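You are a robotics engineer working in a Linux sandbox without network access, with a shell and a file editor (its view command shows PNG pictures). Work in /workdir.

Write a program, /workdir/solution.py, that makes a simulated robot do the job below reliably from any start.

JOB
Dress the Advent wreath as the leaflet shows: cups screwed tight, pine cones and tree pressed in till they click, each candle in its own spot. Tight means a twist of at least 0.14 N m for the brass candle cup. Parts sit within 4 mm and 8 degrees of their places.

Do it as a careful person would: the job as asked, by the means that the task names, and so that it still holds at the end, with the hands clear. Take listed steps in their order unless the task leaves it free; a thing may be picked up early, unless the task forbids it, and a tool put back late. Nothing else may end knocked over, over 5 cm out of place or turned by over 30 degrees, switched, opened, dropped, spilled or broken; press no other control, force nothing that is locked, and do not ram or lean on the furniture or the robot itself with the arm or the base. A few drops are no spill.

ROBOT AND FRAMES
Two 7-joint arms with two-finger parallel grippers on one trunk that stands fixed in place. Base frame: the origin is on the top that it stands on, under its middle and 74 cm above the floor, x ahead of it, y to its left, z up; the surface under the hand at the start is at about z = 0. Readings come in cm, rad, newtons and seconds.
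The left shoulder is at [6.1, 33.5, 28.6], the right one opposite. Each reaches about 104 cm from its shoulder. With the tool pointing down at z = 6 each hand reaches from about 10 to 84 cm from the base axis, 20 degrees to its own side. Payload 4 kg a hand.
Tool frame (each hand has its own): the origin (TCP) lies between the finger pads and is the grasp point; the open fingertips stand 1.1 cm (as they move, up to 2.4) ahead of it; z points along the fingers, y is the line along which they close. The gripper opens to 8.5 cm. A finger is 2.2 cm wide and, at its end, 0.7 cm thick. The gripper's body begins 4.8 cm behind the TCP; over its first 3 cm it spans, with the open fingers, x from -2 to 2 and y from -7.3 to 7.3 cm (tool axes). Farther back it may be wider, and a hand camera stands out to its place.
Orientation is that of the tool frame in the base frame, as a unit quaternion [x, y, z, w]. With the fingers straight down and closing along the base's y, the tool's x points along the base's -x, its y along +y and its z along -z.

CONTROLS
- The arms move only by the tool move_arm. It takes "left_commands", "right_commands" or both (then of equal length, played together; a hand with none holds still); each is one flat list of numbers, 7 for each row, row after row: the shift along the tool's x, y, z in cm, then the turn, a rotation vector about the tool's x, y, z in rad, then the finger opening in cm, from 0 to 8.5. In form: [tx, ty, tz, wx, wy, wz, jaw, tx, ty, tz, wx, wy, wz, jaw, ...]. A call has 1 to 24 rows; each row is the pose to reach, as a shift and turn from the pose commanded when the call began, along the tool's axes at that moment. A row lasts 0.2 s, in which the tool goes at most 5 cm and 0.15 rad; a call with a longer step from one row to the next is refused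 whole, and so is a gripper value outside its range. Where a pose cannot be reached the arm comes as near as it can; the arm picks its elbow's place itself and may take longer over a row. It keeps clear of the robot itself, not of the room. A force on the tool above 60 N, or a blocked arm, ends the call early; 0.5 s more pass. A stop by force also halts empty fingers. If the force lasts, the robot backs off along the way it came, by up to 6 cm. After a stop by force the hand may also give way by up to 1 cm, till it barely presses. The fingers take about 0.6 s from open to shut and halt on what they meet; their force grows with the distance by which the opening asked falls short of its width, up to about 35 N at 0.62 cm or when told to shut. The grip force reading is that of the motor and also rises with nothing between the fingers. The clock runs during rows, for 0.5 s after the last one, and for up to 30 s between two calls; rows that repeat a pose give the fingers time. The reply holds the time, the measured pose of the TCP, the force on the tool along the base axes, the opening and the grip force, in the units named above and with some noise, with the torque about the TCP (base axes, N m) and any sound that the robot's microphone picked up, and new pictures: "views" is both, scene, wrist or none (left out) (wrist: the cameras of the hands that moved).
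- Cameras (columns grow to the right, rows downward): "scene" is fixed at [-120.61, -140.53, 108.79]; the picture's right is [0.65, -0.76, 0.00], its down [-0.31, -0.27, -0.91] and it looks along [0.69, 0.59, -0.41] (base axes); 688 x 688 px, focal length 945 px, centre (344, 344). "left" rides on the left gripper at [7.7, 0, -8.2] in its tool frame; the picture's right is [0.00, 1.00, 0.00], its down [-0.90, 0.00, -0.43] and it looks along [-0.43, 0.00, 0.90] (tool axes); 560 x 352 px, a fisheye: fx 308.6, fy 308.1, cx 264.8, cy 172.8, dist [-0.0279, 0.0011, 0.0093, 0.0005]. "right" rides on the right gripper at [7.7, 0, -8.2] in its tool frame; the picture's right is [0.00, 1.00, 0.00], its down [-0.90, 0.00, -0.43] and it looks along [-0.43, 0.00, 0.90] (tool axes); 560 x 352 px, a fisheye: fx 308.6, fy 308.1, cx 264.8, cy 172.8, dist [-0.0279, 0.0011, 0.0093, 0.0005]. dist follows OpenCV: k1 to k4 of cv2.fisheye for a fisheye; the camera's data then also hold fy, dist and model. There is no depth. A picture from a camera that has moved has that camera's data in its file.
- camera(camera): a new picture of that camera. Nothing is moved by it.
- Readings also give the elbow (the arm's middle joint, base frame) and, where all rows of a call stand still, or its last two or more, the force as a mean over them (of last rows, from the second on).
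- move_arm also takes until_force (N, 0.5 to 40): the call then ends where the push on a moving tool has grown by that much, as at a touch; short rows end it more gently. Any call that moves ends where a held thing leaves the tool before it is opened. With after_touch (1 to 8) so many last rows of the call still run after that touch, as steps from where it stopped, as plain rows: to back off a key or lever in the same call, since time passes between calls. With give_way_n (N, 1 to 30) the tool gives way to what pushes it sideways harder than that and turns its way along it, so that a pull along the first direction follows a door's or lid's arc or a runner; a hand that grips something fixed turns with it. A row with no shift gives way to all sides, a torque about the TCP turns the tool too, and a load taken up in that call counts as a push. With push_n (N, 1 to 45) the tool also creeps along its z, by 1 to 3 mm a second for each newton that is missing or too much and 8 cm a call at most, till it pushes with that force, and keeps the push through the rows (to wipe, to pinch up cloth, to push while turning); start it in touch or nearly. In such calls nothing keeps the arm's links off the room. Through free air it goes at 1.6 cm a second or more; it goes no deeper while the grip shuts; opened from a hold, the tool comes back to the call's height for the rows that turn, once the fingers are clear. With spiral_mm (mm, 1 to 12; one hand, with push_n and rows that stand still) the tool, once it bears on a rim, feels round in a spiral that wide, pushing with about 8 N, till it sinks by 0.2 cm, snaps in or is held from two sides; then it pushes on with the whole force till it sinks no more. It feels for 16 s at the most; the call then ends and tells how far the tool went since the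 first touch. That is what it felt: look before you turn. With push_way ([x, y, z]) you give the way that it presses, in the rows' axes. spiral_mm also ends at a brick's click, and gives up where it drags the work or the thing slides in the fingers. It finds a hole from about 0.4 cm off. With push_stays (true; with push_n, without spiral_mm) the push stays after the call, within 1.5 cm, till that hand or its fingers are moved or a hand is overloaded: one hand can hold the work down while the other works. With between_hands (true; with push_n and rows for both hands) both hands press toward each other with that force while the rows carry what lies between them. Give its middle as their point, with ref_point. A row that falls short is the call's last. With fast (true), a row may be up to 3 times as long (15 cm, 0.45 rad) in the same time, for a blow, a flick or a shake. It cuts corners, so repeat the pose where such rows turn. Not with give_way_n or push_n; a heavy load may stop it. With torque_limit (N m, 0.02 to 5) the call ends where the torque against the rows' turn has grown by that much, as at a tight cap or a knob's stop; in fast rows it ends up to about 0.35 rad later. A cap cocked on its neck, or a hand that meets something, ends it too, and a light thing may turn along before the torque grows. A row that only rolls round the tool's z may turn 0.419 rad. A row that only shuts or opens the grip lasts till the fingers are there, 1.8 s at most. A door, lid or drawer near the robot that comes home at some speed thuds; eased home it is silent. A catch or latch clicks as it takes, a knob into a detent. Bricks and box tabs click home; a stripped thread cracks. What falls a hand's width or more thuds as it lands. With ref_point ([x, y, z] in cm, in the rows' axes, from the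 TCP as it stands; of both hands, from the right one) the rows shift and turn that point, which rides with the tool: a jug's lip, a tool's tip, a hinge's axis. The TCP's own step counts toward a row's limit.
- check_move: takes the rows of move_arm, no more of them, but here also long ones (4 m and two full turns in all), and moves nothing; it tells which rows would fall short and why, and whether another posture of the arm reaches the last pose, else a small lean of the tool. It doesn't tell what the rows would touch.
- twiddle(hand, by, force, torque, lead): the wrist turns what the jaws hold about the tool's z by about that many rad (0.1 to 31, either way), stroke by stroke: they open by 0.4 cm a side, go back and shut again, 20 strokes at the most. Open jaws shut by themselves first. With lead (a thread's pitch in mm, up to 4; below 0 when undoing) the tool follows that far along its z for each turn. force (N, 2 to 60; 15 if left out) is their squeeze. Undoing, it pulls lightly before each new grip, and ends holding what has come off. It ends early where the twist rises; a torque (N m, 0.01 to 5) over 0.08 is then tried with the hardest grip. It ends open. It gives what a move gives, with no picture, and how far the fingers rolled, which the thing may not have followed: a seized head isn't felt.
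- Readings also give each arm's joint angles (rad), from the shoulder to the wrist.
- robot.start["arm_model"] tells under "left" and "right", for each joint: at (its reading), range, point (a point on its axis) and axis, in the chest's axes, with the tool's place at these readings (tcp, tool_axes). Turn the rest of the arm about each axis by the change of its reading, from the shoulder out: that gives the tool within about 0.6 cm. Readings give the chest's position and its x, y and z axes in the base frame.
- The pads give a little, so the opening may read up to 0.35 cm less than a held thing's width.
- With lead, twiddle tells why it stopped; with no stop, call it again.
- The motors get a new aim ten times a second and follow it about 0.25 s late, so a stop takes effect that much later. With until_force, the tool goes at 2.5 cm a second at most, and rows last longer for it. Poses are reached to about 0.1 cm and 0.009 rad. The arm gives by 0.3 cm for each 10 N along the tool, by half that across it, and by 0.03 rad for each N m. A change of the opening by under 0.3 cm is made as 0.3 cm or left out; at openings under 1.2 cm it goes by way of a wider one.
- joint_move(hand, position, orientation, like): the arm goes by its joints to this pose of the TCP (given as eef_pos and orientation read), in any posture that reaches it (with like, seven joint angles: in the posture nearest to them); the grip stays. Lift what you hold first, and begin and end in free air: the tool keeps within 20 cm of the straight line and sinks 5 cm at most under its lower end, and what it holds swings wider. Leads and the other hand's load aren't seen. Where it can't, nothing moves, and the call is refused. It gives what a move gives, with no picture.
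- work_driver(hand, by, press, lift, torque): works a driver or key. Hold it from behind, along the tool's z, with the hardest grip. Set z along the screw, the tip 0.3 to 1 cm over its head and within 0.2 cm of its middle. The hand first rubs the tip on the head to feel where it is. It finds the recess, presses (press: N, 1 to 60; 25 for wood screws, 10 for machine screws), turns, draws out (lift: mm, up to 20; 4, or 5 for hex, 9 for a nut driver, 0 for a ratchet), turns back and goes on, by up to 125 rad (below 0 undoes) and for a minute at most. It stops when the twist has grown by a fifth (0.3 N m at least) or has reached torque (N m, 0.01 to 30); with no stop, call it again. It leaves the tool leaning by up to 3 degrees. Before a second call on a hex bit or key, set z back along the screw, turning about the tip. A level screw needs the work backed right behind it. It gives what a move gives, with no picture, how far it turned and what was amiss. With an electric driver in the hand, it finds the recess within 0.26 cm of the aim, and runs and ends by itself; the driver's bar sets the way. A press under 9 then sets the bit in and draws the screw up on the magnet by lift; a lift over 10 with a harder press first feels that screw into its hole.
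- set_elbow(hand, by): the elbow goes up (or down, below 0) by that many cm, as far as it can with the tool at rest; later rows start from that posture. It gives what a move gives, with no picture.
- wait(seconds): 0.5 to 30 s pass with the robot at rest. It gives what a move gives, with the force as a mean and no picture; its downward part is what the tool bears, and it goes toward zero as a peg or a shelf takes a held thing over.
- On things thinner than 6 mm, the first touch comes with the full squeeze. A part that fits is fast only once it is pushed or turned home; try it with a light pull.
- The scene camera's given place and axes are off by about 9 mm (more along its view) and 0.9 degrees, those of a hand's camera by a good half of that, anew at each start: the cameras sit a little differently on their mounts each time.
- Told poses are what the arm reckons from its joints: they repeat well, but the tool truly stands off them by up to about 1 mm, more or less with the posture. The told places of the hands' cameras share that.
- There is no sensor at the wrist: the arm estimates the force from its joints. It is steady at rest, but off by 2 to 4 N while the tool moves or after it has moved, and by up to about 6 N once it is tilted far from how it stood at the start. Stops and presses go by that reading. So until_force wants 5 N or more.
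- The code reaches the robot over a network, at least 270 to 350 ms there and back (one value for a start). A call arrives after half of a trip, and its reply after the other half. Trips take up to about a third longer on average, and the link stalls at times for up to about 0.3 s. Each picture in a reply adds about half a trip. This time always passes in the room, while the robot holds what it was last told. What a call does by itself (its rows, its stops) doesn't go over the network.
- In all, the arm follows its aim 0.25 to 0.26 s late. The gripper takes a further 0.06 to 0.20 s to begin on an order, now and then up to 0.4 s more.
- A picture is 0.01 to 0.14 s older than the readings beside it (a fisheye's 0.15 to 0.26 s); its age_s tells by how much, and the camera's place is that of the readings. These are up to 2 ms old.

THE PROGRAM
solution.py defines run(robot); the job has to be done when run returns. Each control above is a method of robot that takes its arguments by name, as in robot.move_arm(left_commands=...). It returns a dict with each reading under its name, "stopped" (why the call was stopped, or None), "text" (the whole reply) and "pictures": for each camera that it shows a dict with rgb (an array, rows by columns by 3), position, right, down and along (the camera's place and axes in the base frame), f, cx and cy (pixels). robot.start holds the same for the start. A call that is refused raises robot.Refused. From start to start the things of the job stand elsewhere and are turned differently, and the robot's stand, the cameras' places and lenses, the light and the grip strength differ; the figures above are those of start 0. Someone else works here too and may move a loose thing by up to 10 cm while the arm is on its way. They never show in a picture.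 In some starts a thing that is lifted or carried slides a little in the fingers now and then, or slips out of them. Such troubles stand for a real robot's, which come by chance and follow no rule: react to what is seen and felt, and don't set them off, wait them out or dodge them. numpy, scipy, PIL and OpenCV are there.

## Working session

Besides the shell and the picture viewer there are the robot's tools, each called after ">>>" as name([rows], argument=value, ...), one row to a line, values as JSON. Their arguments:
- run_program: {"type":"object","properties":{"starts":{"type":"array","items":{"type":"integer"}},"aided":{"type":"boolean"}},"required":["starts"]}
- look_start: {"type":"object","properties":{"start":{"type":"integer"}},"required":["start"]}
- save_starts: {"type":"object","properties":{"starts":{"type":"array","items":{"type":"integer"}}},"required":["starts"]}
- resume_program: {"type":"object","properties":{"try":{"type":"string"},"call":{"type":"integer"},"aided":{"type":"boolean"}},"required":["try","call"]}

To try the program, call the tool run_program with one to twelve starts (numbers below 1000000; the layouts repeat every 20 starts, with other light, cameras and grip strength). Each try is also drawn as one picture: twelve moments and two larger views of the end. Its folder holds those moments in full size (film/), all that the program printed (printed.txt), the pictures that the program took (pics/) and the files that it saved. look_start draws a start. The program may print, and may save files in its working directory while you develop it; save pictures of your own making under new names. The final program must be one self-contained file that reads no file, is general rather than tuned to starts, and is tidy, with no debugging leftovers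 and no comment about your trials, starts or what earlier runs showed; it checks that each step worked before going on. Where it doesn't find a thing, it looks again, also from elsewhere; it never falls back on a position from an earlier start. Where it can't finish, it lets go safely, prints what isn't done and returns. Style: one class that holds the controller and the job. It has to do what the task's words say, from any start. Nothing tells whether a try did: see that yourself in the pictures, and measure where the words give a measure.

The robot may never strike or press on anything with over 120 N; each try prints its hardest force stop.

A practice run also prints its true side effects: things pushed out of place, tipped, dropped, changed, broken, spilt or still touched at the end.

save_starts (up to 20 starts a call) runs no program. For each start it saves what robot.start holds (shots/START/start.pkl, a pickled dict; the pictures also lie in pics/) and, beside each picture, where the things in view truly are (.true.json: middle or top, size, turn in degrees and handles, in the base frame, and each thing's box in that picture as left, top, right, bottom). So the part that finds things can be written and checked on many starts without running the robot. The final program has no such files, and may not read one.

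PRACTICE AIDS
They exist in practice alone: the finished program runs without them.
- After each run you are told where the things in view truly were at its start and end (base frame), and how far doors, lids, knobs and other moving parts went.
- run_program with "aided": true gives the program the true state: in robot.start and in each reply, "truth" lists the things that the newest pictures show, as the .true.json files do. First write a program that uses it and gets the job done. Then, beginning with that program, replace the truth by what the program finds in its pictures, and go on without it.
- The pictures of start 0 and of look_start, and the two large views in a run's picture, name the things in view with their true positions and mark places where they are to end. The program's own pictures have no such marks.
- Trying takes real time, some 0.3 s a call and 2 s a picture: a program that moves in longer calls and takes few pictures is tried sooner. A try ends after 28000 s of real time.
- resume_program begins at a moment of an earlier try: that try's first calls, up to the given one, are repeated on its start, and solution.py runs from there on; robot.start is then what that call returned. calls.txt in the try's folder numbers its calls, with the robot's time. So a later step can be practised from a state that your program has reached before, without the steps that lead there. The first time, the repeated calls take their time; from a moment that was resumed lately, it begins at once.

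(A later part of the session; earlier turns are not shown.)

```bash
cd /workdir && cat dev/core.py
```

```text
"""Dress the Advent wreath: cups screwed on, tree and cones clicked in, candles set in their cups."""
from types import SimpleNamespace

import cv2
import numpy as np
from scipy.optimize import least_squares
from scipy.spatial.transform import Rotation

HANDS = ("left", "right")
UP = np.array([0.0, 0.0, 1.0])

# Sizes in cm. Outlines are (height above the part's foot, radius).
BOARD_TOP, PLATE_TOP, RING = 1.8, 2.4, 7.2
CANDLES = {"red": 7.5, "pink": 9.0, "green": 10.5, "cream": 12.0}
OUTLINE = {
    "cup": [(0, .9), (1.0, .9), (1.0, 2.1), (1.2, 2.1), (1.2, 1.5), (3.4, 1.5)],
    "cone": [(0, .3), (1.4, .3), (1.4, .65), (2.0, 1.2), (2.8, 1.45), (3.6, 1.3), (4.4, .95), (5.2, .5), (5.6, .2)],
    "tree": [(0, .35), (1.4, .35), (1.4, .8), (3.0, .8), (3.0, 2.4), (5.7, 1.2), (5.7, 1.95), (8.4, .85), (8.4, 1.4),
             (11.0, .1)],
    **{name: [(0, 1.1), (tall - 1.0, 1.1), (tall, .25)] for name, tall in CANDLES.items()},
}
# Where a part is held: height above its foot, how far that lies ahead of the TCP, and the width there.
GRIP = {"cup": (2.6, 1.5, 2.95), "cone": (3.1, 1.4, 3.1), "tree": (8.5, 1.2, 2.75),
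        **{name: (tall - 2.6, 1.0, 2.2) for name, tall in CANDLES.items()}}
# Height of a part's foot where it meets the mouth of its seat, and where it is home.
SEAT = {"cup": (4.5, 3.6), "cone": (PLATE_TOP, 1.0), "tree": (PLATE_TOP, 1.0), **{name: (7.0, 5.0) for name in CANDLES}}
# The leaflet's steps: part, and its place in degrees anticlockwise from the bow (None is the middle).
STEPS = [("cup", 45), ("cup", 135), ("cup", 315), ("cup", 225), ("tree", None),
         ("cone", 90), ("cone", 180), ("cone", 0), ("cone", 270),
         ("red", 45), ("pink", 315), ("green", 225), ("cream", 135)]
TIGHT = 0.25


def wrap(angle):
    return (angle + np.pi) % (2 * np.pi) - np.pi


def heading(angle):
    return np.array([np.cos(angle), np.sin(angle), 0.0])


def tool_axes(yaw, tilt):
    """The camera side faces yaw, the fingers close level, and the wrist leans to the camera side by tilt."""
    out, side = heading(yaw), -heading(yaw + np.pi / 2)
    return np.stack([np.cos(tilt) * out - np.sin(tilt) * UP, side, -np.sin(tilt) * out - np.cos(tilt) * UP], axis=1)


def surface(outline, foot, axis, step=0.7):
    """Points on a turned shape."""
    across = np.linalg.svd(np.reshape(axis, (1, 3)))[2][1:]
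    points = []
    for a, b in zip(outline, outline[1:]):
        for h, r in np.linspace(a, b, 2 + int(np.hypot(*np.subtract(a, b)) / step)):
            turn = np.linspace(0, 2 * np.pi, 4 + int(2 * np.pi * r / step), endpoint=False)
            points.append(foot + h * axis + r * np.c_[np.cos(turn), np.sin(turn)] @ across)
    return np.vstack(points)


def hand_boxes(gap):
    """The gripper, its camera and the wrist as boxes in the tool frame, fingers mirrored to y > 0."""
    y, tip = gap / 2, 1.1 + (np.sqrt(32.7 - (gap / 2 - .5) ** 2) - 4.3)
    return np.array([[(-1.1, y, tip - 3.8), (1.1, y + .75, tip)],
                     [(-.8, y, tip - 3.8), (.8, y + 1.4, tip - .6)],
                     [(-1.9, y, tip - 5.3), (1.9, y + 2.8, tip - 3.8)],
                     [(-2, 1.5, -4.8), (2, min(y + 4.0, 7.3), tip - 5.3)],
                     [(-2, 0, -7.8), (2, min(y + 4.5, 7.3), -4.6)],
                     [(-3.8, 0, -14), (3.8, 4.5, -7.8)],
                     [(-4.7, 0, -35), (4.7, 4.7, -14)],
                     [(3.8, 0, -13), (10.5, 2.6, -7.2)],
                     [(0, 0, -18), (8, 4.6, -14)]])


def box_distance(points, boxes):
    points = np.c_[points[:, 0], np.abs(points[:, 1]), points[:, 2]][:, None]
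    out = np.maximum(boxes[:, 0] - points, points - boxes[:, 1])
    return (np.linalg.norm(np.maximum(out, 0), axis=2) + np.minimum(out.max(axis=2), 0)).min(initial=9.0)


class Trouble(Exception):
    """A step did not work."""


class WreathJob:
    def __init__(self, robot):
        self.robot = robot
        self.now = robot.start
        self.heard = ""
        self.jaw = {hand: 8.5 for hand in HANDS}
        self.aim = {hand: self.measured(hand) for hand in HANDS}
        self.held = {hand: None for hand in HANDS}
        self.mount = {hand: np.zeros(6) for hand in HANDS}
        self.parts = []
        self.wreath = None
        self.leaflet = np.zeros((0, 3))
        self.boards = np.zeros((0, 3))
        self.arm = {}
        for hand in HANDS:
            model = robot.start["arm_model"][hand]
            joints = np.array(model["point"] + [model["tcp"]]) + robot.start["chest position"]
            links = np.linalg.norm(np.diff(joints[[1, 3, 5, 7]], axis=0), axis=1)
            self.arm[hand] = np.r_[joints[0, :2], joints[1, 2]], links
        foot = surface([(0, 5), (4.5, 5), (4.5, 3.8), (10, 3.8)], np.zeros(3), UP, 1.5)
        plate = np.mgrid[-2:9.1:1, -2.5:2.6:1, 10:12.1:2].reshape(3, -1).T
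        pole = surface([(0, 2), (45, 2)], np.array([.5, 0, 12]), np.array([-.26, 0, .966]), 2.0)
        posts = [surface([(0, 5), (34, 6)], self.arm[hand][0] * (1, 1, 0), UP, 2.5) for hand in HANDS]
        self.trunk = np.vstack([foot, plate, pole, *posts])

    # ---------------------------------------------------------------- arms

    def log(self, *words):
        pass

    def measured(self, hand):
        return np.array(self.now[hand + "_eef_pos"]), Rotation.from_quat(self.now[hand + "_orientation"]).as_matrix()

    def gap(self, hand):
        return self.now[hand + "_finger_gap"]

    def unwound(self, hand, pose):
        """The pose with its yaw counted from the middle of the wrist's range."""
        pose = np.array(pose, float)
        out = pose[:3] - self.arm[hand][0]
        bearing = np.arctan2(out[1], out[0])
        pose[3] = bearing + wrap(pose[3] - bearing)
        return pose

    def pose(self, hand):
        """The commanded pose as x, y, z, yaw, tilt."""
        place, axes = self.aim[hand]
        return self.unwound(hand, [*place, np.arctan2(axes[0, 1], -axes[1, 1]), np.arctan2(-axes[2, 0], -axes[2, 2])])

    def posture(self, hand, pose):
        """Joint angles with the elbow straight up."""
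        shoulder, (upper, fore, wrist) = self.arm[hand]
        axes = tool_axes(*pose[3:])
        out = pose[:3] - wrist * axes[:, 2] - shoulder
        bearing = np.arctan2(out[1], out[0])
        elbow = np.arccos(np.clip((out @ out - upper ** 2 - fore ** 2) / (2 * upper * fore), -1, 1))
        pitch = np.arctan2(np.hypot(*out[:2]), out[2]) - np.arctan2(fore * np.sin(elbow), upper + fore * np.cos(elbow))
        rest = tool_axes(bearing, pitch + elbow - np.pi).T @ axes
        roll, bend = np.arctan2(-rest[1, 2], -rest[0, 2]), np.arccos(np.clip(rest[2, 2], -1, 1))
        spin = np.arctan2(-rest[2, 1], rest[2, 0])
        side = 1 if hand == "left" else -1
        return np.array([-side * bearing, pitch, 0, elbow, side * roll, bend, side * spin])

    def reaches(self, hand, pose):
        q = self.posture(hand, pose)
        return abs(q[0]) < 2.4 and .3 < q[3] < 2.48 and abs(q[4]) < 2.2 and .2 < q[5] < 1.95 and abs(q[6]) < 2.7

    def call(self, control, hand, /, **arguments):
        """Run a control that moves a hand, and keep track of the commanded pose and of sounds."""
        self.now = getattr(self.robot, control)(**arguments)
        self.heard += str(self.now.get("heard") or "")
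        if (control != "move_arm" or self.now["stopped"] or "push_n" in arguments
                or np.linalg.norm(self.measured(hand)[0] - self.aim[hand][0]) > .5):
            self.aim[hand] = self.measured(hand)
        return self.now["stopped"]

    def play(self, hand, frames, **options):
        """One move_arm call through these (place, axes) frames."""
        place, axes = self.aim[hand]
        rows = [[*(axes.T @ (p - place)), *Rotation.from_matrix(axes.T @ a).as_rotvec(), self.jaw[hand]]
                for p, a in frames]
        self.aim[hand] = frames[-1]
        return self.call("move_arm", hand, **{hand + "_commands": np.ravel(rows).tolist()}, **options)

    def between(self, hand, poses, step):
        """Poses one row apart along the corners given."""
        poses = [self.unwound(hand, pose) for pose in poses]
        rows = []
        for a, b in zip(poses, poses[1:]):
            count = max(np.linalg.norm(b[:3] - a[:3]) / step, np.hypot(*(b[3:] - a[3:])) / .12)
            if count > 1e-3:
                rows += list(np.linspace(a, b, int(np.ceil(count)) + 1)[1:])
        return rows or poses[-1:]

    def move(self, hand, *poses, step=4.0, **options):
        """Go through the poses on straight lines; tells why it stopped, if it did."""
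        frames = [(row[:3], tool_axes(*row[3:])) for row in self.between(hand, [self.pose(hand), *poses], step)]
        for first in range(0, len(frames), 24):
            stopped = self.play(hand, frames[first:first + 24], **options)
            if stopped:
                return stopped
        return None

    def shift(self, hand, by, **options):
        return self.move(hand, self.pose(hand) + np.r_[by, 0, 0], **options)

    def stay(self, hand, rows=1, jaw=None, **options):
        if jaw is not None:
            self.jaw[hand] = float(np.clip(jaw, 0, 8.5))
        return self.play(hand, [self.aim[hand]] * rows, **options)

    def settle(self, hand, place):
        """Take out what the arm misses a place by."""
        for _ in range(3):
            miss = place - self.measured(hand)[0]
            if np.linalg.norm(miss[:2]) < .035:
                break
            self.shift(hand, miss)

    def swing(self, hand, pose):
        """Go to a pose in free air by the joints, ending with the elbow up."""
        self.call("joint_move", hand, hand=hand, position=pose[:3].tolist(), like=self.posture(hand, pose).tolist(),
                  orientation=Rotation.from_matrix(tool_axes(*pose[3:])).as_quat().tolist())

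    # ---------------------------------------------------------------- room for the hand

    def obstacles(self, but=None):
        """Points on all that stands in the way."""
        points = [self.trunk, self.leaflet]
        if self.wreath is not None:
            middle = np.r_[self.wreath[:2], 0]
            points.append(surface([(2.4, 10.2), (4.3, 10.8), (4.9, 12.2), (4.3, 13.6), (1, 14.2)], middle, UP, 1.0))
            points.append(surface([(1, 3), (5.4, 3), (5.4, 0)], middle + 13 * heading(self.wreath[2]), UP, 1.0))
            points += [surface([(2.4, 1.1), (3.6, 1.1), (4.5, .3)], self.spot(angle, 0), UP)
                       for angle in (45, 135, 225, 315)]
        points += [surface(OUTLINE[part.kind], part.foot, part.axis) for part in self.parts
                   if all(part is not other for other in (but, *self.held.values()))]
        return np.vstack(points)

    def floor(self, points):
        """Height of the table, board or plate under each point."""
        height = np.zeros(len(points))
        if len(self.boards):
            near = np.linalg.norm(points[:, None, :2] - self.boards[:, :2], axis=2).min(axis=1) < 1.0
            height[near] = BOARD_TOP
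        if self.wreath is not None:
            height[np.linalg.norm(points[:, :2] - self.wreath[:2], axis=1) < 13] = PLATE_TOP
        return height

    def room(self, pose, gap, obstacles, part=None):
        """Least distance of the hand, and of a part that it carries, from the obstacles; below 0 if on the floor."""
        axes, boxes = tool_axes(*pose[3:]), hand_boxes(gap)
        local = (obstacles - pose[:3]) @ axes
        local = local[np.abs(local[:, :2]).max(axis=1) < 14]
        room = box_distance(local, boxes)
        corners = np.array([(box[i, 0], side * box[1, 1], box[1, 2]) for box in boxes for i in (0, 1) for side in (-1, 1)])
        low = pose[:3] + corners @ axes.T
        if part is not None:
            foot, axis = part.in_hand
            tall, wide = np.max(OUTLINE[part.kind], axis=0)
            along = (local - foot) @ axis
            off = np.linalg.norm(local - foot - along[:, None] * axis, axis=1) - wide
            room = min(room, np.maximum(off, np.maximum(-along, along - tall)).min(initial=9.0))
            low = np.vstack([low, pose[:3] + axes @ foot - wide * np.hypot(*(axes @ axis)[:2]) * UP])
        low = low[low[:, 2] < 4]
        above = (low[:, 2] - self.floor(low)).min(initial=9.0)
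        return room if above > .1 else min(room, above - .1)

    def travel(self, hand, pose):
        """Up, across and down, as low as is safe."""
        start, obstacles = self.pose(hand), self.obstacles()
        gap = self.gap(hand) if self.held[hand] else self.jaw[hand]
        best = None
        for height in max(start[2], pose[2]) + np.arange(0, 26, 2.0):
            corners = [np.r_[start[:2], height, start[3:]], np.r_[pose[:2], height, pose[3:]]]
            rows = self.between(hand, corners, 2.0)
            room = min(self.room(row, gap, obstacles, self.held[hand]) for row in rows)
            score = min(room, 1.8) - .5 * sum(not self.reaches(hand, row) for row in rows)
            if best is None or score > best[0] + .05:
                best = score, corners
            if score >= 1.8:
                break
        self.log("travel", hand, pose, "height", best[1][0][2], "score", best[0])
        stopped = self.move(hand, *best[1], pose)
        self.check_grip(hand)
        if stopped or np.linalg.norm(self.measured(hand)[0] - pose[:3]) > .6:
            raise Trouble(f"the {hand} hand did not get to its place ({stopped})")

    def home(self, hand):
        return np.r_[29, self.arm[hand][0][1], 30, 0, -.35]

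    def straighten(self, hand):
        """Bring the elbow back up and the wrist off its limits, in free air."""
        pose = self.pose(hand)
        q, now = self.posture(hand, pose), np.array(self.now[hand + "_joint angles"])
        if np.abs(q - now).max() > .45 or abs(q[6]) > 2.7:
            self.shift(hand, max(0, 24 - pose[2]) * UP)
            pose = self.pose(hand)
            self.swing(hand, np.r_[pose[:3], pose[3] + np.sign(pose[1] * 0 + self.arm[hand][0][1]) * q[6], 0])

    # ---------------------------------------------------------------- cameras

    def look(self, hand):
        picture = self.robot.camera(camera=hand)["pictures"][hand]
        u, _, v = np.linalg.svd(np.stack([picture[name] for name in ("right", "down", "along")], axis=1))
        return SimpleNamespace(hand=hand, rgb=picture["rgb"], place=np.array(picture["position"]), axes=u @ v,
                               focal=np.array([picture["f"], picture["fy"]]), dist=np.array(picture["dist"]),
                               centre=np.array([picture["cx"], picture["cy"]]), tool=self.measured(hand),
                               gap=self.gap(hand))

    def eye(self, view):
        """The camera's true place and axes."""
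        mount = self.mount[view.hand]
        return view.place + view.axes @ mount[:3], view.axes @ Rotation.from_rotvec(mount[3:]).as_matrix()

    def project(self, view, points):
        place, axes = self.eye(view)
        local = (points - place) @ axes
        off = np.hypot(local[..., 0], local[..., 1]) + 1e-9
< truncated lines 302-311 >
...(angle), np.cos(angle)], axis=-1) @ self.eye(view)[1].T

    def at_height(self, view, pixels, z):
        place, rays = self.eye(view)[0], self.rays(view, pixels)
        return place + rays * (z - place[2]) / np.minimum(rays[..., 2:], -1e-3)

    def looking_at(self, point, yaw, distance, slant=0.0):
        """The pose whose camera looks at a point from that far, slanted from straight above."""
        axes = tool_axes(yaw, slant - .445)
        place = point + distance * (np.cos(slant) * UP + np.sin(slant) * heading(yaw)) - axes @ (7.7, 0, -8.2)
        return np.r_[place, yaw, slant - .445]

    # ---------------------------------------------------------------- the wreath

    def spot(self, angle, z, wreath=None):
        x, y, bow = self.wreath if wreath is None else wreath
        return np.array([x, y, z]) + (0 if angle is None else RING * heading(bow + np.radians(angle)))

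    def holes(self, view):
        """Pixels of the round dark dots with light wood all round them."""
        grey = cv2.GaussianBlur(view.rgb[..., 0].astype(np.float32), (0, 0), .7)
        wood = cv2.morphologyEx(grey, cv2.MORPH_CLOSE, cv2.getStructuringElement(cv2.MORPH_ELLIPSE, (33, 33)))
        count, labels, boxes, middles = cv2.connectedComponentsWithStats((grey < .55 * wood).astype(np.uint8))
        turn = np.linspace(0, 2 * np.pi, 24, endpoint=False)
        circle = np.c_[np.cos(turn), np.sin(turn), 0 * turn]
        found = []
        for (_, _, _, _, area), middle in zip(boxes[1:], middles[1:]):
            if not 8 <= area <= 900:
                continue
            point = self.at_height(view, middle, PLATE_TOP)
            rim, ring = (self.project(view, point + r * circle).astype(np.float32) for r in (.4, .72))
            if ring.min() < 1 or (ring > np.array(grey.shape[::-1]) - 2).any():
                continue
            around = cv2.remap(grey, ring[None], None, cv2.INTER_LINEAR)[0]
            if not .45 < area / (cv2.contourArea(rim) + 1e-6) < 1.6 or around.min() < max(.72 * np.median(around), 60):
                continue
            inside = cv2.fillPoly(np.zeros(grey.shape, np.uint8), [np.round(ring).astype(np.int32)], 1) > 0
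            dark = np.clip((.8 - grey[inside] / np.median(around)) / .35, 0, 1)
            if dark.sum() > .6 * area:
                found.append(dark @ np.argwhere(inside)[:, ::-1] / dark.sum())
        return np.reshape(found, (-1, 2))

    def hole_pattern(self, view):
        """The wreath's middle and a direction to one of its ring holes, if a view shows enough holes."""
        points = self.at_height(view, self.holes(view), PLATE_TOP)[:, :2]
        for middle in points:
            out = points - middle
            ring = out[np.abs(np.linalg.norm(out, axis=1) - RING) < .6]
            fourfold = np.exp(4j * np.arctan2(ring[:, 1], ring[:, 0]))
            if len(ring) >= 3 and abs(fourfold.mean()) > .9:
                return np.r_[middle, np.angle(fourfold.mean()) / 4]
        return None

    def hole_matches(self, view, wreath, within):
        """Pairs of a hole's place on the wreath and its pixel."""
        pixels = self.holes(view)
        points = self.at_height(view, pixels, PLATE_TOP)
        pairs = []
        for angle in (None, 0, 90, 180, 270):
            off = np.linalg.norm(points - self.spot(angle, PLATE_TOP, wreath), axis=1)
            if off.min(initial=99) < within:
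                pairs.append((angle, pixels[off.argmin()]))
        return pairs

    def calibrate(self, hand, views):
        """Fit the camera's mount, and the wreath's place, to the holes as seen from several sides."""
        pairs = [(view, *pair) for view in views for pair in self.hole_matches(view, self.wreath, 2.5)]

        def misses(x):
            self.mount[hand] = x[:6]
            off = [self.project(view, self.spot(angle, PLATE_TOP, x[6:])) - pixel for view, angle, pixel in pairs]
            return np.r_[np.ravel(off), x[:3] / 2, x[3:6] / .04]

        fit = least_squares(misses, np.r_[self.mount[hand], self.wreath], loss="soft_l1", f_scale=.5, x_scale="jac")
        self.mount[hand], self.wreath = fit.x[:6], fit.x[6:]
        self.log("calibrate", hand, len(pairs), fit.x, "rms", np.std(fit.fun))
        return len(pairs) >= 14 and np.median(np.abs(fit.fun)) < .6

    # ---------------------------------------------------------------- handling

    def grasp_pose(self, part, yaw, tilt):
        height, ahead, _ = GRIP[part.kind]
        point = part.foot + height * part.axis
        axes = tool_axes(yaw, tilt)
        reach = np.cos(tilt) * (hand_boxes(GRIP[part.kind][2])[0, 1, 2] - ahead) + 1.1 * abs(np.sin(tilt))
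        spare = point[2] - reach - self.floor(point[None])[0] - .2
        return np.r_[point - (ahead - min(spare, 0) / np.cos(tilt)) * axes[:, 2], yaw, tilt]

    def holding_pose(self, part, foot, yaw):
        """The pose in which a held part stands upright with its foot at a place."""
        own_foot, axis = part.in_hand
        tilt = -np.arctan2(axis[0], -axis[2])
        return np.r_[foot - tool_axes(yaw, tilt) @ own_foot, yaw, tilt]

    def in_tool(self, part, pose):
        axes = tool_axes(*pose[3:])
        return axes.T @ (part.foot - pose[:3]), axes.T @ part.axis

    def ease(self, hand, pose, gap, obstacles, rise):
        """How well a pose, and the way straight down to it, suit the hand; None if they do not."""
        way = [pose + (0, 0, up, 0, 0) for up in (0, rise / 3, rise)]
        if not all(self.reaches(hand, row) for row in way):
            return None
        room = min(self.room(row, gap, obstacles) for row in way)
        return None if room < .1 else min(room, 1.2) + .1 * min(room, 4) - .12 * abs(self.posture(hand, pose)[6])

    def best_seating(self, hand, part, foot, obstacles):
        gap = GRIP[part.kind][2] + .6
        rated = [(self.ease(hand, self.holding_pose(part, foot, yaw), gap, obstacles, 5), yaw)
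                 for yaw in np.radians(np.arange(0, 360, 15))]
        return max((pair for pair in rated if pair[0] is not None), default=(None, None))

    def plan_grasp(self, part, goal, hands=HANDS):
        """The hand and grasp with which a part can be taken up and stood at the goal."""
        obstacles = self.obstacles(but=part)
        lean = np.arctan2(part.axis[1], part.axis[0])
        yaws = np.radians(np.arange(0, 360, 15)) if part.axis[2] > .99 else (lean, lean + np.pi)
        best, seating = None, {}
        for hand in hands:
            far = np.linalg.norm((part.foot - self.arm[hand][0])[:2])
            for skew in sorted(np.radians(np.arange(-60, 61, 7.5)), key=abs):
                cost = 2.5 * abs(skew) + .4 * (skew != 0) + max(0, far - 48) / 8
                if best is not None and 3.2 - cost < best[0]:
                    break
                for yaw in yaws:
                    pose = self.grasp_pose(part, yaw, skew + np.arctan2(part.axis @ heading(yaw), part.axis[2]))
                    ease = self.ease(hand, pose, GRIP[part.kind][2] + 1.8, obstacles, 6)
                    if ease is None or abs(pose[4]) > 1.2:
                        continue
                    if (hand, skew) not in seating:
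                        carried = SimpleNamespace(kind=part.kind, in_hand=self.in_tool(part, pose))
                        seating[hand, skew] = self.best_seating(hand, carried, goal, obstacles)[0]
                    if seating[hand, skew] is not None and (best is None or ease + seating[hand, skew] - cost > best[0]):
                        best = ease + seating[hand, skew] - cost, hand, pose
        self.log("plan", part.kind, part.foot, part.axis, best)
        return best and best[1:]

    def check_grip(self, hand):
        part = self.held[hand]
        if part is not None and self.gap(hand) < .8:
            self.held[hand] = None
            self.lost(part, hand)
            raise Trouble(f"the {part.kind} slipped out of the fingers")

    def use(self, hand):
        """Get the other hand out of the way."""
        other = HANDS[hand == "left"]
        if np.linalg.norm(self.pose(other)[:3] - self.home(other)[:3]) > 1:
            self.straighten(other)
            self.travel(other, self.home(other))
        self.straighten(hand)

    def pick(self, part, goal):
        """Take a part up; gives the hand."""
        for _ in range(4):
            plan = self.plan_grasp(part, goal)
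            if plan is None:
                raise Trouble(f"the {part.kind} cannot be grasped where it is")
            hand, pose = plan
            self.use(hand)
            self.jaw[hand] = 7.0
            self.travel(hand, pose + (0, 0, 7, 0, 0))
            before = part.foot
            self.locate(part, self.look(hand))
            if np.linalg.norm(part.foot - before) < 1.0:
                break
        else:
            raise Trouble(f"the {part.kind} does not keep its place")
        pose = self.grasp_pose(part, *pose[3:])
        self.jaw[hand] = GRIP[part.kind][2] + 1.8
        self.move(hand, pose + (0, 0, 5, 0, 0))
        stopped = self.move(hand, pose, step=.5, until_force=10)
        if stopped:
            self.shift(hand, 6 * UP)
            raise Trouble(f"the hand met something on its way to the {part.kind}")
        self.settle(hand, pose[:3])
        self.look(hand)
        self.stay(hand, jaw=0)
        place, axes = self.measured(hand)
        part.in_hand = axes.T @ (part.foot - place) * (1, 0, 1), axes.T @ part.axis * (1, 0, 1)
        self.held[hand] = part
        self.log("gripped", self.gap(hand), part.in_hand)
        self.look(hand)
        self.shift(hand, 2.5 * UP, step=1.0)
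        self.check_grip(hand)
        self.look(hand)
        return hand

    def foot_of(self, hand):
        place, axes = self.measured(hand)
        return place + axes @ self.held[hand].in_hand[0]

    def press(self, hand, force, rows, **options):
        way = self.aim[hand][1].T @ -UP
        stopped = self.stay(hand, rows, push_n=force, push_way=way.tolist(), **options)
        self.log("press", force, options, self.foot_of(hand), self.now[hand + "_wrist_force"], self.heard, stopped)

    def release(self, hand, rise=True):
        part = self.held[hand]
        place, axes = self.measured(hand)
        part.foot, part.axis = self.foot_of(hand), axes @ part.in_hand[1]
        self.held[hand] = None
        self.stay(hand, jaw=self.gap(hand) + .7)
        if rise:
            self.shift(hand, 5 * UP, step=2.0)

    def insert(self, hand, angle):
        """Bring the held part over its seat and feel it in."""
        part = self.held[hand]
        mouth, home = SEAT[part.kind]
        for attempt in range(4):
            _, yaw = self.best_seating(hand, part, self.spot(angle, home), self.obstacles())
            if yaw is None:
                raise Trouble(f"there is no room to put the {part.kind} in")
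            self.travel(hand, self.holding_pose(part, self.spot(angle, mouth + 6), yaw))
            self.track_wreath(self.look(hand))
            over = self.holding_pose(part, self.spot(angle, mouth + .4), yaw)
            self.move(hand, over, step=1.5)
            self.check_grip(hand)
            self.settle(hand, over[:3])
            self.look(hand)
            self.heard = ""
            self.shift(hand, (home - mouth - .7) * UP, step=.15, until_force=6)
            self.check_grip(hand)
            self.log("touch", self.foot_of(hand), self.spot(angle, mouth), self.now[hand + "_wrist_force"], self.heard)
            if self.foot_of(hand)[2] > mouth - .35:
                self.press(hand, 10, 2, spiral_mm=4)
            if self.foot_of(hand)[2] < mouth - .35:
                return
            self.shift(hand, 3 * UP, step=1.0)
        raise Trouble(f"the {part.kind} did not find its seat")

    def screw(self, hand):
        part = self.held[hand]
        if abs(self.pose(hand)[4]) > .03:
            self.release(hand)
            part.axis = UP
            pose = self.plan_grasp(part, part.foot, [hand])[1]
            self.jaw[hand] = GRIP["cup"][2] + 1.8
            self.travel(hand, pose + (0, 0, 4, 0, 0))
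            self.move(hand, pose, step=1.5)
            self.settle(hand, pose[:3])
        self.held[hand] = None
        rolled = 0
        for _ in range(4):
            stopped = self.call("twiddle", hand, hand=hand, by=25, lead=1.0, torque=TIGHT)
            rolled += self.now["fingers rolled"]
            self.log("twiddle", rolled, stopped, self.measured(hand)[0], self.heard)
            if stopped:
                break
        self.jaw[hand] = self.gap(hand)
        self.shift(hand, 5 * UP, step=2.0)

    def install(self, kind, angle):
        goal = self.spot(angle, SEAT[kind][1])
        part = self.choose(kind)
        hand = self.pick(part, goal)
        self.insert(hand, angle)
        if kind == "cup":
            self.screw(hand)
        else:
            for force in ((8,) if kind in CANDLES else (25, 35, 45)):
                self.press(hand, force, 6)
                if "snap" in self.heard:
                    break
            self.release(hand)
        part.seat = kind, angle
        part.foot, part.axis = self.spot(angle, SEAT[kind][1]), UP
        self.look(hand)

    def choose(self, kind):
        return min((part for part in self.parts if part.kind == kind and part.seat is None),
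                   key=lambda part: np.linalg.norm(part.foot[:2] - self.wreath[:2]))

    def survey(self):
        views = {hand: [] for hand in HANDS}
        for hand in HANDS:
            self.shift(hand, max(0, 33 - self.pose(hand)[2]) * UP)
            self.swing(hand, self.home(hand))
            views[hand].append(self.look(hand))
        self.first_guess(views)
        for hand in HANDS:
            side = np.sign(self.arm[hand][0][1])
            self.use(hand)
            for x, y, yaw in ((47, 27, .9), (20, 14, .5)):
                self.move(hand, self.looking_at(np.array([x, side * y, 0]), -side * yaw, 38, .1))
                views[hand].append(self.look(hand))
            middle = self.spot(None, PLATE_TOP)
            bearing = np.arctan2(*(middle - self.arm[hand][0])[1::-1])
            close = []
            for turn, height in ((-2.0, 24), (-1.3, 13), (0, 13), (1.3, 13), (2.0, 24)):
                yaw = bearing + turn
                self.move(hand, np.r_[middle[:2] - 1.0 * heading(yaw)[:2], height, yaw, 0])
                close.append(self.look(hand))
            if not self.calibrate(hand, close):
                print("calibration doubtful")
            views[hand] += close
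        self.find_parts(views)

    def run(self):
        self.survey()
        for kind, angle in STEPS:
            for attempt in range(2):
                try:
                    self.install(kind, angle)
                    break
                except Trouble as trouble:
                    print("trouble:", trouble)
                    self.recover()
        for hand in HANDS:
            self.use(hand)


def run(robot):
    WreathJob(robot).run()
```

```bash
cd /workdir && cat dev/hooks.py dev/aid.py dev/off.py dev/truth.py
```

```text
# ======================= development only =======================
import pickle, traceback, time
np.set_printoptions(precision=2, suppress=True, linewidth=200)
KIND = {'brass candle cup': 'cup', 'pine cone': 'cone', 'white wooden tree': 'tree', **{c + ' advent candle': c for c in CANDLES}}


class Spy:
    def __init__(s, robot):
        s.r = robot; s.start = robot.start; s.Refused = robot.Refused; s.truth = robot.start.get('truth'); s.n = 0
    def __getattr__(s, name):
        f = getattr(s.r, name)
        def g(**k):
            r = f(**k); s.n += 1
            if r.get('truth') and name == 'camera': s.truth = r['truth']
            if r.get('stopped') and 'as much as was asked' not in r['stopped']: print('   STOP', s.n, name, r['stopped'])
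            if r.get('heard'): print('   HEARD', s.n, r['heard'])
            return r
        return g


class Dev(WreathJob):
    def __init__(self, robot):
        self.views = []
        super().__init__(Spy(robot))
    def log(self, *w):
        print(f"[{self.robot.n} {self.now['clock']:.0f}]", *[(round(x, 2) if isinstance(x, float) else x) for x in w])
    def look(self, hand):
        import sys, copy
        v = super().look(hand)
        f = sys._getframe(1)
        d = dict(v.__dict__); d['rgb'] = cv2.imencode('.png', v.rgb)[1]
        d.update(truth=self.robot.truth, tag=f'{f.f_code.co_name}:{f.f_lineno}', call=self.robot.n, mount=self.mount[hand].copy(),
                 wreath=copy.copy(self.wreath), held={h: p and (p.kind, p.in_hand) for h, p in self.held.items()},
                 parts=copy.deepcopy([p.__dict__ for p in self.parts]))
        v.index = len(self.views); self.views.append(d)
        p = self.held[hand]
        if p is not None and self.robot.truth:
            place, axes = self.measured(hand); mid = place + axes @ (p.in_hand[0] + p.in_hand[1] * OUTLINE[p.kind][-1][0] / 2)
            T = [t for t in self.robot.truth if KIND.get(t['name']) == p.kind]
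            if T:
                t = min(T, key=lambda t: np.linalg.norm(np.array(t['centre']) - mid)); e = axes.T @ (np.array(t['centre']) - mid)
                self.log('   view', v.index, d['tag'], 'true-in-hand err', e, 'tilt', t['tilt'], 'vs', round(np.degrees(np.arccos(np.clip((axes @ p.in_hand[1])[2], -1, 1)))), 'gap', v.gap, 'BIG' if np.linalg.norm(e) > .25 else '')
        return v
    def run(self):
        try:
            super().run()
        except Exception:
            print(traceback.format_exc())
        finally:
            pickle.dump(dict(views=self.views, mount=self.mount), open('log.pkl', 'wb'))
            print('END', self.robot.n)


class Aided(Dev):
    def true_parts(self):
        out = []
        for t in self.robot.truth:
            if t['name'] in KIND:
                k = KIND[t['name']]; a = np.radians(t['tilt']); axis = np.array([np.sin(a), 0, np.cos(a)])
                out.append(SimpleNamespace(kind=k, foot=np.array(t['centre']) - axis * OUTLINE[k][-1][0] / 2, axis=axis, seat=None, in_hand=None, tag=object()))
        return out
    def tw(self):
        t = [t for t in self.robot.truth if t['name'] == 'fir wreath'][0]; bow = np.radians(t['yaw'] - 90)
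        return np.r_[np.array(t['centre'][:2]) - .5 * heading(bow)[:2], bow]
    def first_guess(self, views):
        self.wreath = self.tw(); self.seen = {}
        self.T = {(t['name'], tuple(t['centre'])): t for t in self.robot.start['truth'] + sum([v['truth'] for v in self.views], [])}
    def find_parts(self, views):
        self.robot.truth = list(self.T.values())
        self.parts = self.true_parts()
        for t in self.robot.truth:
            c = np.array(t['centre']) * (1, 1, 0); y = np.radians(t['yaw'])
            if 'leaflet' in t['name']:
                self.leaflet = np.array([c - 9.65 * heading(y + np.pi / 2) + a * heading(y) + b * (np.cos(.5) * UP + np.sin(.5) * heading(y + np.pi / 2)) for a in np.arange(-21, 21.1, 1.5) for b in np.arange(0, 30, 1.5)])
            if 'board' in t['name']:
                self.boards = np.vstack([self.boards, [c + a * heading(y) + b * heading(y + np.pi / 2) for a in np.arange(-13, 13.1, 1.3) for b in np.arange(-13.5, 13.6, 1.35)]])
    def locate(self, part, view):
        c = [p for p in self.true_parts() if p.kind == part.kind and (np.linalg.norm(p.foot[:2] - self.wreath[:2]) > 8 or p.axis[2] < .99)
             and all(np.linalg.norm(q.foot - p.foot) > 1 for q in self.parts if q is not part and q.kind == part.kind)]
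        if not c: raise Trouble('not seen')
        p = min(c, key=lambda p: np.linalg.norm(p.foot - part.foot))
        if np.linalg.norm(p.foot - part.foot) > .3: self.log('MOVED', part.kind, part.foot, p.foot)
        part.foot, part.axis = p.foot, p.axis
    def track_wreath(self, view):
        w = self.tw(); d = w - self.wreath; d[2] = wrap(d[2])
        if np.linalg.norm(d[:2]) > .8: self.log('WREATH MOVED', d); self.wreath = w
        pairs = self.hole_matches(view, self.wreath, 1.2)
        if pairs:
            w0 = self.wreath
            self.wreath = least_squares(lambda x: np.r_[np.ravel([self.project(view, self.spot(a, PLATE_TOP, x)) - p for a, p in pairs]), (x - w0) * (.3, .3, 5)], w0).x
        else:
            self.wreath = np.r_[w[:2], self.wreath[2]]
        self.log('wreath', len(pairs), self.wreath, 'true', w)
    def lost(self, part, hand):
        self.log('LOST', part.kind); self.look(hand); self.parts = [q for q in self.parts if q is not part]
    def choose(self, kind):
        try: return super().choose(kind)
        except ValueError: raise Trouble('none left')
    def recover(self):
        for hand in HANDS:
            if self.held[hand]:
                p = self.held[hand]; self.release(hand); self.parts = [q for q in self.parts if q is not p]
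            self.move(hand, np.r_[self.pose(hand)[:2], 28, self.pose(hand)[3], 0]); self.look(hand)


def run(robot):
    Aided(robot).run()
import sys,pickle,types,importlib,glob
sys.path.insert(0,'/workdir/dev')
import numpy as np,cv2
import core as S
from types import SimpleNamespace as NS
np.set_printoptions(precision=2,suppress=True,linewidth=200)
KIND = {'brass candle cup': 'cup', 'pine cone': 'cone', 'white wooden tree': 'tree', **{c + ' advent candle': c for c in S.CANDLES}}
def load(run):
    run=glob.glob(f'/workdir/runs/{run}*')[0] if not run.startswith('/') else run
    L=pickle.load(open(run+'/log.pkl','rb'))
    st=int(run.split('start')[-1].split('_')[0])
    J=S.WreathJob(NS(start=pickle.load(open(f'/workdir/shots/{st%20}/start.pkl','rb')),Refused=Exception))
    J.mount=L['mount']; V=[]
    for i,d in enumerate(L['views']):
        v=NS(**d); v.rgb=cv2.imdecode(d['rgb'],1); v.index=i; V.append(v)
    return J,V
def state(J,v):
    J.wreath=v.wreath; J.parts=[NS(**p) for p in v.parts]
def mont(ims,out='/workdir/pics/m.png',cols=3,f=1.0,flip=False,labels=None):
    ims=[cv2.resize(np.ascontiguousarray(i[::-1,::-1] if flip else i),None,fx=f,fy=f,interpolation=cv2.INTER_CUBIC if f>=1 else cv2.INTER_AREA) for i in ims]
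    for i,l in zip(ims,labels or []): cv2.putText(i,str(l),(3,14),0,.5,(255,255,0),1)
    while len(ims)%cols: ims.append(ims[0]*0)
    cv2.imwrite(out,np.vstack([np.hstack(ims[i:i+cols]) for i in range(0,len(ims),cols)])[...,::-1])
import json,pickle,numpy as np
def truth(s):
    T={}
    for c in ['scene','left','right']:
        for t in json.load(open(f'/workdir/shots/{s%20}/pics/000_{c}.true.json'))['things']:
            T[(t['name'],tuple(t['centre']))]=t
    return list(T.values())
```

```bash
cd /workdir && sed -n 296,315p dev/core.py; cat runs/008_start0/printed.txt | cut -c1-220 | head -150
```

```text
        return view.place + view.axes @ mount[:3], view.axes @ Rotation.from_rotvec(mount[3:]).as_matrix()

    def project(self, view, points):
        place, axes = self.eye(view)
        local = (points - place) @ axes
        off = np.hypot(local[..., 0], local[..., 1]) + 1e-9
        angle = np.arctan2(off, local[..., 2])
        bent = angle * np.polyval([*view.dist[::-1], 1], np.minimum(angle, 1.3) ** 2)
        return view.centre + view.focal * local[..., :2] * (bent / off)[..., None]

    def rays(self, view, pixels):
        flat = (np.asarray(pixels, float) - view.centre) / view.focal
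        bent = angle = np.linalg.norm(flat, axis=-1, keepdims=True) + 1e-9
        for _ in range(5):
            angle = bent / np.polyval([*view.dist[::-1], 1], angle ** 2)
        return np.concatenate([flat / bent * np.sin(angle), np.cos(angle)], axis=-1) @ self.eye(view)[1].T

    def at_height(self, view, pixels, z):
        place, rays = self.eye(view)[0], self.rays(view, pixels)
        return place + rays * (z - place[2]) / np.minimum(rays[..., 2:], -1e-3)
[20 43] calibrate left 25 [ 0.2  -0.23 -0.62 -0.    0.01  0.01 33.74  6.98 -3.18] rms 0.14
[22 51] travel left [29.   33.   30.    0.   -0.35] height 30.0 score 1.8
[37 76] calibrate right 25 [-0.1  -0.18  0.51 -0.01  0.    0.   33.75  6.99 -3.16] rms 0.25
[37 76] plan cup [ 28.6 -18.8   1.8] [0. 0. 1.] (np.float64(2.8085045796943264), 'right', array([ 28.6 , -18.8 ,   5.9 ,   1.05,   0.  ]))
[39 86] travel right [ 28.6  -18.8   12.9    1.05   0.  ] height 24.05 score 1.8
[46 97] gripped 2.93 (array([0.01, 0.  , 4.09]), array([-0.,  0., -1.]))
[47 97]    view 18 pick:493 true-in-hand err [-0.  0. -0.] tilt 0 vs 0 gap 2.93 
[49 98]    view 19 pick:496 true-in-hand err [ 0.   -0.01  0.03] tilt 0 vs 0 gap 2.93 
[49 98] travel right [28.55  2.01 14.59  1.05  0.  ] height 14.59 score 1.8
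[51 102]    view 20 insert:526 true-in-hand err [ 0.    0.05 -0.04] tilt 0 vs 0 gap 2.93 
[51 102] wreath 3 [33.71  6.98 -3.16] true [33.7   6.98 -3.18]
[53 104]    view 21 insert:531 true-in-hand err [0.06 0.04 0.02] tilt 0 vs 0 gap 2.93 
[54 107] touch [28.52  1.99  3.88] [28.51  1.99  4.5 ] [0.8, 0.0, 0.8] 
[55 170] twiddle 16.41 None [28.55  1.95  7.68] 
   STOP 56 twiddle the twist at the wrist rose to the torque asked for
[56 196] twiddle 18.9 the twist at the wrist rose to the torque asked for [28.54  1.94  7.65] 
[58 198] plan cup [ 20.7 -20.2   1.8] [0. 0. 1.] (np.float64(2.0771752256045204), 'left', array([ 20.7 , -20.2 ,   5.9 ,   4.97,   0.  ]))
[60 206] travel right [ 29.   -33.    30.     0.    -0.35] height 30.0 score 1.8
[61 210] travel left [ 20.7  -20.2   12.9    4.97   0.  ] height 30.0 score 1.8
[70 225] gripped 2.93 (array([-0.05,  0.  ,  4.1 ]), array([ 0.,  0., -1.]))
[71 225]    view 25 pick:493 true-in-hand err [ 0.    0.02 -0.  ] tilt 0 vs 0 gap 2.93 
[73 227]    view 26 pick:496 true-in-hand err [-0.    0.06  0.06] tilt 0 vs 0 gap 2.93 
[73 227] travel left [38.72  1.76 14.6   5.5  -0.  ] height 14.6 score 1.8
[75 230]    view 27 insert:526 true-in-hand err [ 0.09 -0.03 -0.08] tilt 0 vs 0 gap 2.93 
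[75 230] wreath 2 [33.79  6.93 -3.18] true [33.8   6.99 -3.16]
[78 234]    view 28 insert:531 true-in-hand err [ 0.09 -0.03 -0.02] tilt 0 vs 0 gap 2.93 
[79 236] touch [38.8  1.6  4.5] [38.7   1.66  4.5 ] [0.5, 0.2, 1.1] 
   STOP 80 move_arm stopped in row 2 (left hand): it sank and bears again, or is held from two sides; the commanded pose is now the measured one
[80 241] press 10 {'spiral_mm': 4} [38.71  1.81  3.91] [0.3, -1.5, 1.4]  stopped in row 2 (left hand): it sank and bears again, or is held from two sides; the commanded pose is now the measured one
[81 304] twiddle 16.23 None [38.71  1.78  7.87] 
   STOP 82 twiddle the twist at the wrist rose to the torque asked for
[82 330] twiddle 18.73 the twist at the wrist rose to the torque asked for [38.69  1.79  7.89] 
[84 332] plan cup [ 29.9 -26.2   1.8] [0. 0. 1.] (np.float64(2.7651290384965774), 'right', array([ 29.9 , -26.2 ,   5.9 ,   0.26,   0.  ]))
[86 340] travel left [29.   33.   30.    0.   -0.35] height 30.0 score 1.8
[89 348] travel right [ 29.9  -26.2   12.9    0.26   0.  ] height 29.94 score 1.8
[98 360] gripped 2.93 (array([-0.02, -0.  ,  4.09]), array([ 0.01,  0.  , -1.  ]))
[99 360]    view 32 pick:493 true-in-hand err [ 0.   -0.01 -0.  ] tilt 0 vs 0 gap 2.93 
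[101 362]    view 33 pick:496 true-in-hand err [-0.02  0.01  0.01] tilt 0 vs 0 gap 2.93 
[101 362] travel right [28.87 12.19 14.59  1.05 -0.01] height 14.59 score 1.8
[103 367]    view 34 insert:526 true-in-hand err [ 0.05  0.05 -0.02] tilt 1 vs 1 gap 2.93 
[103 367] wreath 4 [33.8   6.97 -3.16] true [33.8   6.99 -3.16]
[108 373]    view 35 insert:531 true-in-hand err [-0.   -0.06 -0.04] tilt 1 vs 1 gap 2.93 
[109 376] touch [28.8  12.25  3.88] [28.78 12.13  4.5 ] [1.7, 0.3, 0.4] 
[110 439] twiddle 16.06 None [28.73 12.2   7.82] 
   STOP 111 twiddle the twist at the wrist rose to the torque asked for
[111 466] twiddle 18.55 the twist at the wrist rose to the torque asked for [28.8  12.17  7.82] 
[113 467] plan cup [ 22.  -27.6   1.8] [0. 0. 1.] (np.float64(1.9053195811870416), 'right', array([ 22.38, -27.5 ,   5.85,   0.26,   0.26]))
[113 467] travel right [ 22.38 -27.5   12.85   0.26   0.26] height 12.85 score 1.8
[122 482] gripped 2.93 (array([ 0.72, -0.  ,  4.03]), array([-0.26, -0.  , -0.97]))
[123 482]    view 39 pick:493 true-in-hand err [-0.03  0.02  0.01] tilt 1 vs 0 gap 2.93 
[125 484]    view 40 pick:496 true-in-hand err [ 0.01 -0.06 -0.02] tilt 1 vs 0 gap 2.93 
[125 484] travel right [39.15 12.31 14.58  1.05  0.26] height 14.58 score 1.8
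[127 488]    view 41 insert:526 true-in-hand err [-0.02  0.03 -0.03] tilt 1 vs 1 gap 2.93 
[127 488] wreath 3 [33.79  6.93 -3.16] true [33.8   6.99 -3.16]
[129 490]    view 42 insert:531 true-in-hand err [-0.05 -0.01 -0.05] tilt 1 vs 0 gap 2.93 
[130 494] touch [38.96 11.96  3.89] [38.96 11.94  4.5 ] [-0.7, -1.0, 0.1] 
[132 496] plan cup [38.96 11.96  3.89] [0. 0. 1.] (np.float64(1.8379671611103037), 'right', array([38.96, 11.96,  7.99,  0.79,  0.  ]))
[132 496] travel right [38.96 11.96 11.99  0.79  0.  ] height 12.97 score 1.8
[138 566] twiddle 15.71 None [38.93 11.97  7.78] 
   STOP 139 twiddle the twist at the wrist rose to the torque asked for
[139 592] twiddle 18.2 the twist at the wrist rose to the torque asked for [38.95 11.88  7.76] 
[141 593] plan tree [40.7 35.9  0.4] [0. 0. 1.] (np.float64(3.101549766065401), 'left', array([40.7, 35.9, 10.1,  0. ,  0. ]))
[141 593] travel right [ 29.   -33.    30.     0.    -0.35] height 30.0 score 1.8
[142 598] travel left [40.7 35.9 17.1  0.   0. ] height 30.0 score 1.8
[149 609] gripped 2.76 (array([-0.02, -0.  ,  9.74]), array([ 0.,  0., -1.]))
[150 609]    view 46 pick:493 true-in-hand err [ 0.   -0.05 -0.  ] tilt 0 vs 0 gap 2.76 
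[152 610]    view 47 pick:496 true-in-hand err [-0.03 -0.07  0.05] tilt 1 vs 0 gap 2.76 
[152 610] travel left [33.77  6.94 18.14  5.5  -0.  ] height 20.14 score 1.8
[154 615]    view 48 insert:526 true-in-hand err [-0.06 -0.07 -0.03] tilt 1 vs 1 gap 2.76 
[154 615] wreath 5 [33.77  6.99 -3.17] true [33.8   6.99 -3.16]
[159 621]    view 49 insert:531 true-in-hand err [-0.03 -0.07 -0.01] tilt 1 vs 1 gap 2.76 
[160 625] touch [33.8   6.88  1.11] [33.77  6.99  2.4 ] [0.1, -0.3, 1.2] 
   HEARD 161 snap
[161 627] press 25 {} [33.85  6.84  0.95] [-5.0, 4.2, 25.6] snap None
[164 631] plan cone [ 37.  -17.4   0.4] [0. 0. 1.] (np.float64(0.5478796895468621), 'right', array([ 37.09, -17.05,   4.85,   1.31,   0.26]))
[164 631] travel left [29.   33.   30.    0.   -0.35] height 30.0 score 1.8
[167 643] travel right [ 37.09 -17.05  11.85   1.31   0.26] height 30.04 score 1.8
[174 655] gripped 3.17 (array([ 0.76, -0.  ,  4.43]), array([-0.26,  0.  , -0.97]))
[175 655]    view 53 pick:493 true-in-hand err [-0.   -0.01  0.  ] tilt 1 vs 0 gap 3.17 
[177 657]    view 54 pick:496 true-in-hand err [0.04 0.04 0.07] tilt 1 vs 0 gap 3.17 
[177 657] travel right [33.93 -0.31 12.88  6.02  0.26] height 12.88 score 1.8
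[179 662]    view 55 insert:526 true-in-hand err [ 0.04 -0.05 -0.01] tilt 2 vs 0 gap 3.17 
[179 662] wreath 4 [33.69  7.01 -3.16] true [33.8   6.99 -3.16]
[184 667]    view 56 insert:531 true-in-hand err [ 0.07 -0.02 -0.03] tilt 2 vs 0 gap 3.17 
[185 670] touch [33.56 -0.2   2.21] [33.59 -0.19  2.4 ] [1.3, -1.1, 1.4] 
   STOP 186 move_arm stopped in row 2 (right hand): it sank and bears again, or is held from two sides; the commanded pose is now the measured one
   HEARD 186 snap
[186 674] press 10 {'spiral_mm': 4} [33.52 -0.24  0.97] [1.4, -0.2, 0.2] snap stopped in row 2 (right hand): it sank and bears again, or is held from two sides; the commanded pose is now the measured one
[187 676] press 25 {} [33.56 -0.19  0.62] [-2.2, -4.9, 21.9] snap None
[190 679] plan cone [ 38.3 -24.7   0.4] [0. 0. 1.] (np.float64(0.7457566188870826), 'right', array([ 38.35, -24.52,   4.89,   1.31,   0.13]))
[190 679] travel right [ 38.35 -24.52  11.89   1.31   0.13] height 11.89 score 1.8
[196 693] gripped 3.17 (array([0.42, 0.  , 4.48]), array([-0.13, -0.  , -0.99]))
[197 693]    view 60 pick:493 true-in-hand err [-0.    0.04 -0.  ] tilt 1 vs 0 gap 3.17 
[199 695]    view 61 pick:496 true-in-hand err [-0.01 -0.02 -0.02] tilt 1 vs 0 gap 3.17 
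[199 695] travel right [40.76  7.04 12.9   2.36  0.13] height 14.9 score 1.8
[201 699]    view 62 insert:526 true-in-hand err [-0.1   0.03 -0.01] tilt 1 vs 0 gap 3.17 
[201 699] wreath 1 [33.74  6.91 -3.16] true [33.8   6.99 -3.16]
[206 705]    view 63 insert:531 true-in-hand err [ 0.01  0.01 -0.03] tilt 1 vs 0 gap 3.17 
[207 709] touch [40.96  6.8   1.1 ] [40.94  6.79  2.4 ] [1.4, -0.6, 1.3] 
   HEARD 208 snap
[208 711] press 25 {} [40.93  6.84  0.61] [-3.3, -6.9, 21.5] snap None
[211 714] plan cone [ 39.6 -32.1   0.4] [0. 0. 1.] None
trouble: the cone cannot be grasped where it is
[215 723] plan cone [ 39.6 -32.1   0.4] [0. 0. 1.] None
trouble: the cone cannot be grasped where it is
[219 730] plan cone [ 39.6 -32.1   0.4] [0. 0. 1.] (np.float64(0.5914353159485781), 'right', array([ 39.96, -32.1 ,   4.85,   0.  ,   0.26]))
[221 737] travel left [29.   33.   30.    0.   -0.35] height 30.0 score 1.8
[224 745] travel right [ 39.96 -32.1   11.85   0.     0.26] height 28.03 score 1.8
[231 756] gripped 3.12 (array([ 0.79, -0.  ,  4.37]), array([-0.26, -0.  , -0.97]))
[232 756]    view 71 pick:493 true-in-hand err [ 0.   -0.03 -0.  ] tilt 0 vs 0 gap 3.12 
[234 758]    view 72 pick:496 true-in-hand err [0.03 0.02 0.07] tilt 0 vs 0 gap 3.12 
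[234 758] travel right [34.21 14.2  12.83  0.26  0.26] height 18.83 score 1.8
[236 763]    view 73 insert:526 true-in-hand err [-0.02  0.03 -0.04] tilt 0 vs 0 gap 3.12 
[236 763] wreath 1 [33.83  6.99 -3.16] true [33.8   6.99 -3.16]
[238 765]    view 74 insert:531 true-in-hand err [-0.05  0.08  0.04] tilt 0 vs 0 gap 3.12 
[239 770] touch [33.95 14.18  1.11] [33.97 14.19  2.4 ] [0.1, -3.1, 1.7] 
   HEARD 240 snap
[240 772] press 25 {} [34.01 14.26  0.88] [-3.5, -8.7, 23.2] snap None
[243 775] plan red [31.8  38.3   0.25] [0. 0. 1.] (np.float64(2.6574415992065097), 'left', array([31.8 , 38.3 ,  6.15,  0.79,  0.  ]))
[243 775] travel right [ 29.   -33.    30.     0.    -0.35] height 30.0 score 1.8
[244 780] travel left [31.8  38.3  13.15  0.79  0.  ] height 30.0 score 1.8
[250 790] gripped 2.16 (array([0.05, 0.  , 5.89]), array([-0.01, -0.  , -1.  ]))
[251 790]    view 78 pick:493 true-in-hand err [ 0.    0.03 -0.  ] tilt 0 vs 0 gap 2.16 
[253 792]    view 79 pick:496 true-in-hand err [0.05 0.03 0.02] tilt 0 vs 0 gap 2.16 
[253 792] travel left [28.64  2.01 18.89  5.24  0.01] height 18.89 score 1.8
[255 798]    view 80 insert:526 true-in-hand err [ 0.04 -0.09 -0.01] tilt 0 vs 0 gap 2.16 
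[255 798] wreath 0 [33.8   6.99 -3.16] true [33.8   6.99 -3.16]
[259 802]    view 81 insert:531 true-in-hand err [ 0.02 -0.    0.04] tilt 0 vs 0 gap 2.16 
[260 807] touch [28.55  2.04  5.08] [28.61  2.    7.  ] [0.1, 0.1, 1.6] 
[261 809] press 8 {} [28.55  2.04  5.08] [-1.8, 2.6, 9.5]  None
[264 812] plan pink [32.8 30.9  0.2] [0. 0. 1.] (np.float64(3.103055900098737), 'left', array([32.8, 30.9,  7.6,  0. ,  0. ]))
[266 817] travel left [32.8 30.9 14.6  0.   0. ] height 24.09 score 1.8
[275 830] gripped 2.16 (array([-0.02, -0.  ,  7.44]), array([-0.,  0., -1.]))
[276 830]    view 85 pick:493 true-in-hand err [-0.   -0.02 -0.  ] tilt 0 vs 0 gap 2.16 
[278 832]    view 86 pick:496 true-in-hand err [-0.13 -0.01 -0.1 ] tilt 0 vs 0 gap 2.16 
[278 832] travel left [28.82 12.16 20.44  5.5   0.  ] height 20.44 score 1.8
[280 837]    view 87 insert:526 true-in-hand err [ 0.02 -0.01 -0.06] tilt 0 vs 0 gap 2.16 
[280 837] wreath 1 [33.69  7.05 -3.16] true [33.8   6.99 -3.16]
[283 841]    view 88 insert:531 true-in-hand err [0.02 0.   0.01] tilt 0 vs 0 gap 2.16 
[284 846] touch [28.79 12.2   5.01] [28.71 12.24  7.  ] [1.9, -0.9, 1.3] 
[285 848] press 8 {} [28.77 12.21  5.01] [2.3, 0.5, 8.5]  None
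[288 851] plan green [23.9  37.3   0.25] [0. 0. 1.] (np.float64(2.0488542902682414), 'left', array([24.03, 37.52,  9.12,  1.05,  0.26]))
[288 851] travel left [24.03 37.52 16.12  1.05  0.26] height 17.45 score 1.8
[295 864] gripped 2.16 (array([2.05, 0.  , 8.59]), array([-0.26, -0.  , -0.97]))
[296 864]    view 92 pick:493 true-in-hand err [0.   0.02 0.  ] tilt 0 vs 0 gap 2.16 
[298 866]    view 93 pick:496 true-in-hand err [-0.01  0.01  0.04] tilt 0 vs 0 gap 2.16 
[298 866] travel left [39.11 11.91 21.83  5.76  0.26] height 23.83 score 1.8
[300 871]    view 94 insert:526 true-in-hand err [-0.02 -0.02  0.03] tilt 0 vs 0 gap 2.16 
[300 871] wreath 0 [33.8   6.99 -3.16] true [33.8   6.99 -3.16]
[305 876]    view 95 insert:531 true-in-hand err [-0.01 -0.03  0.06] tilt 0 vs 0 gap 2.16 
```

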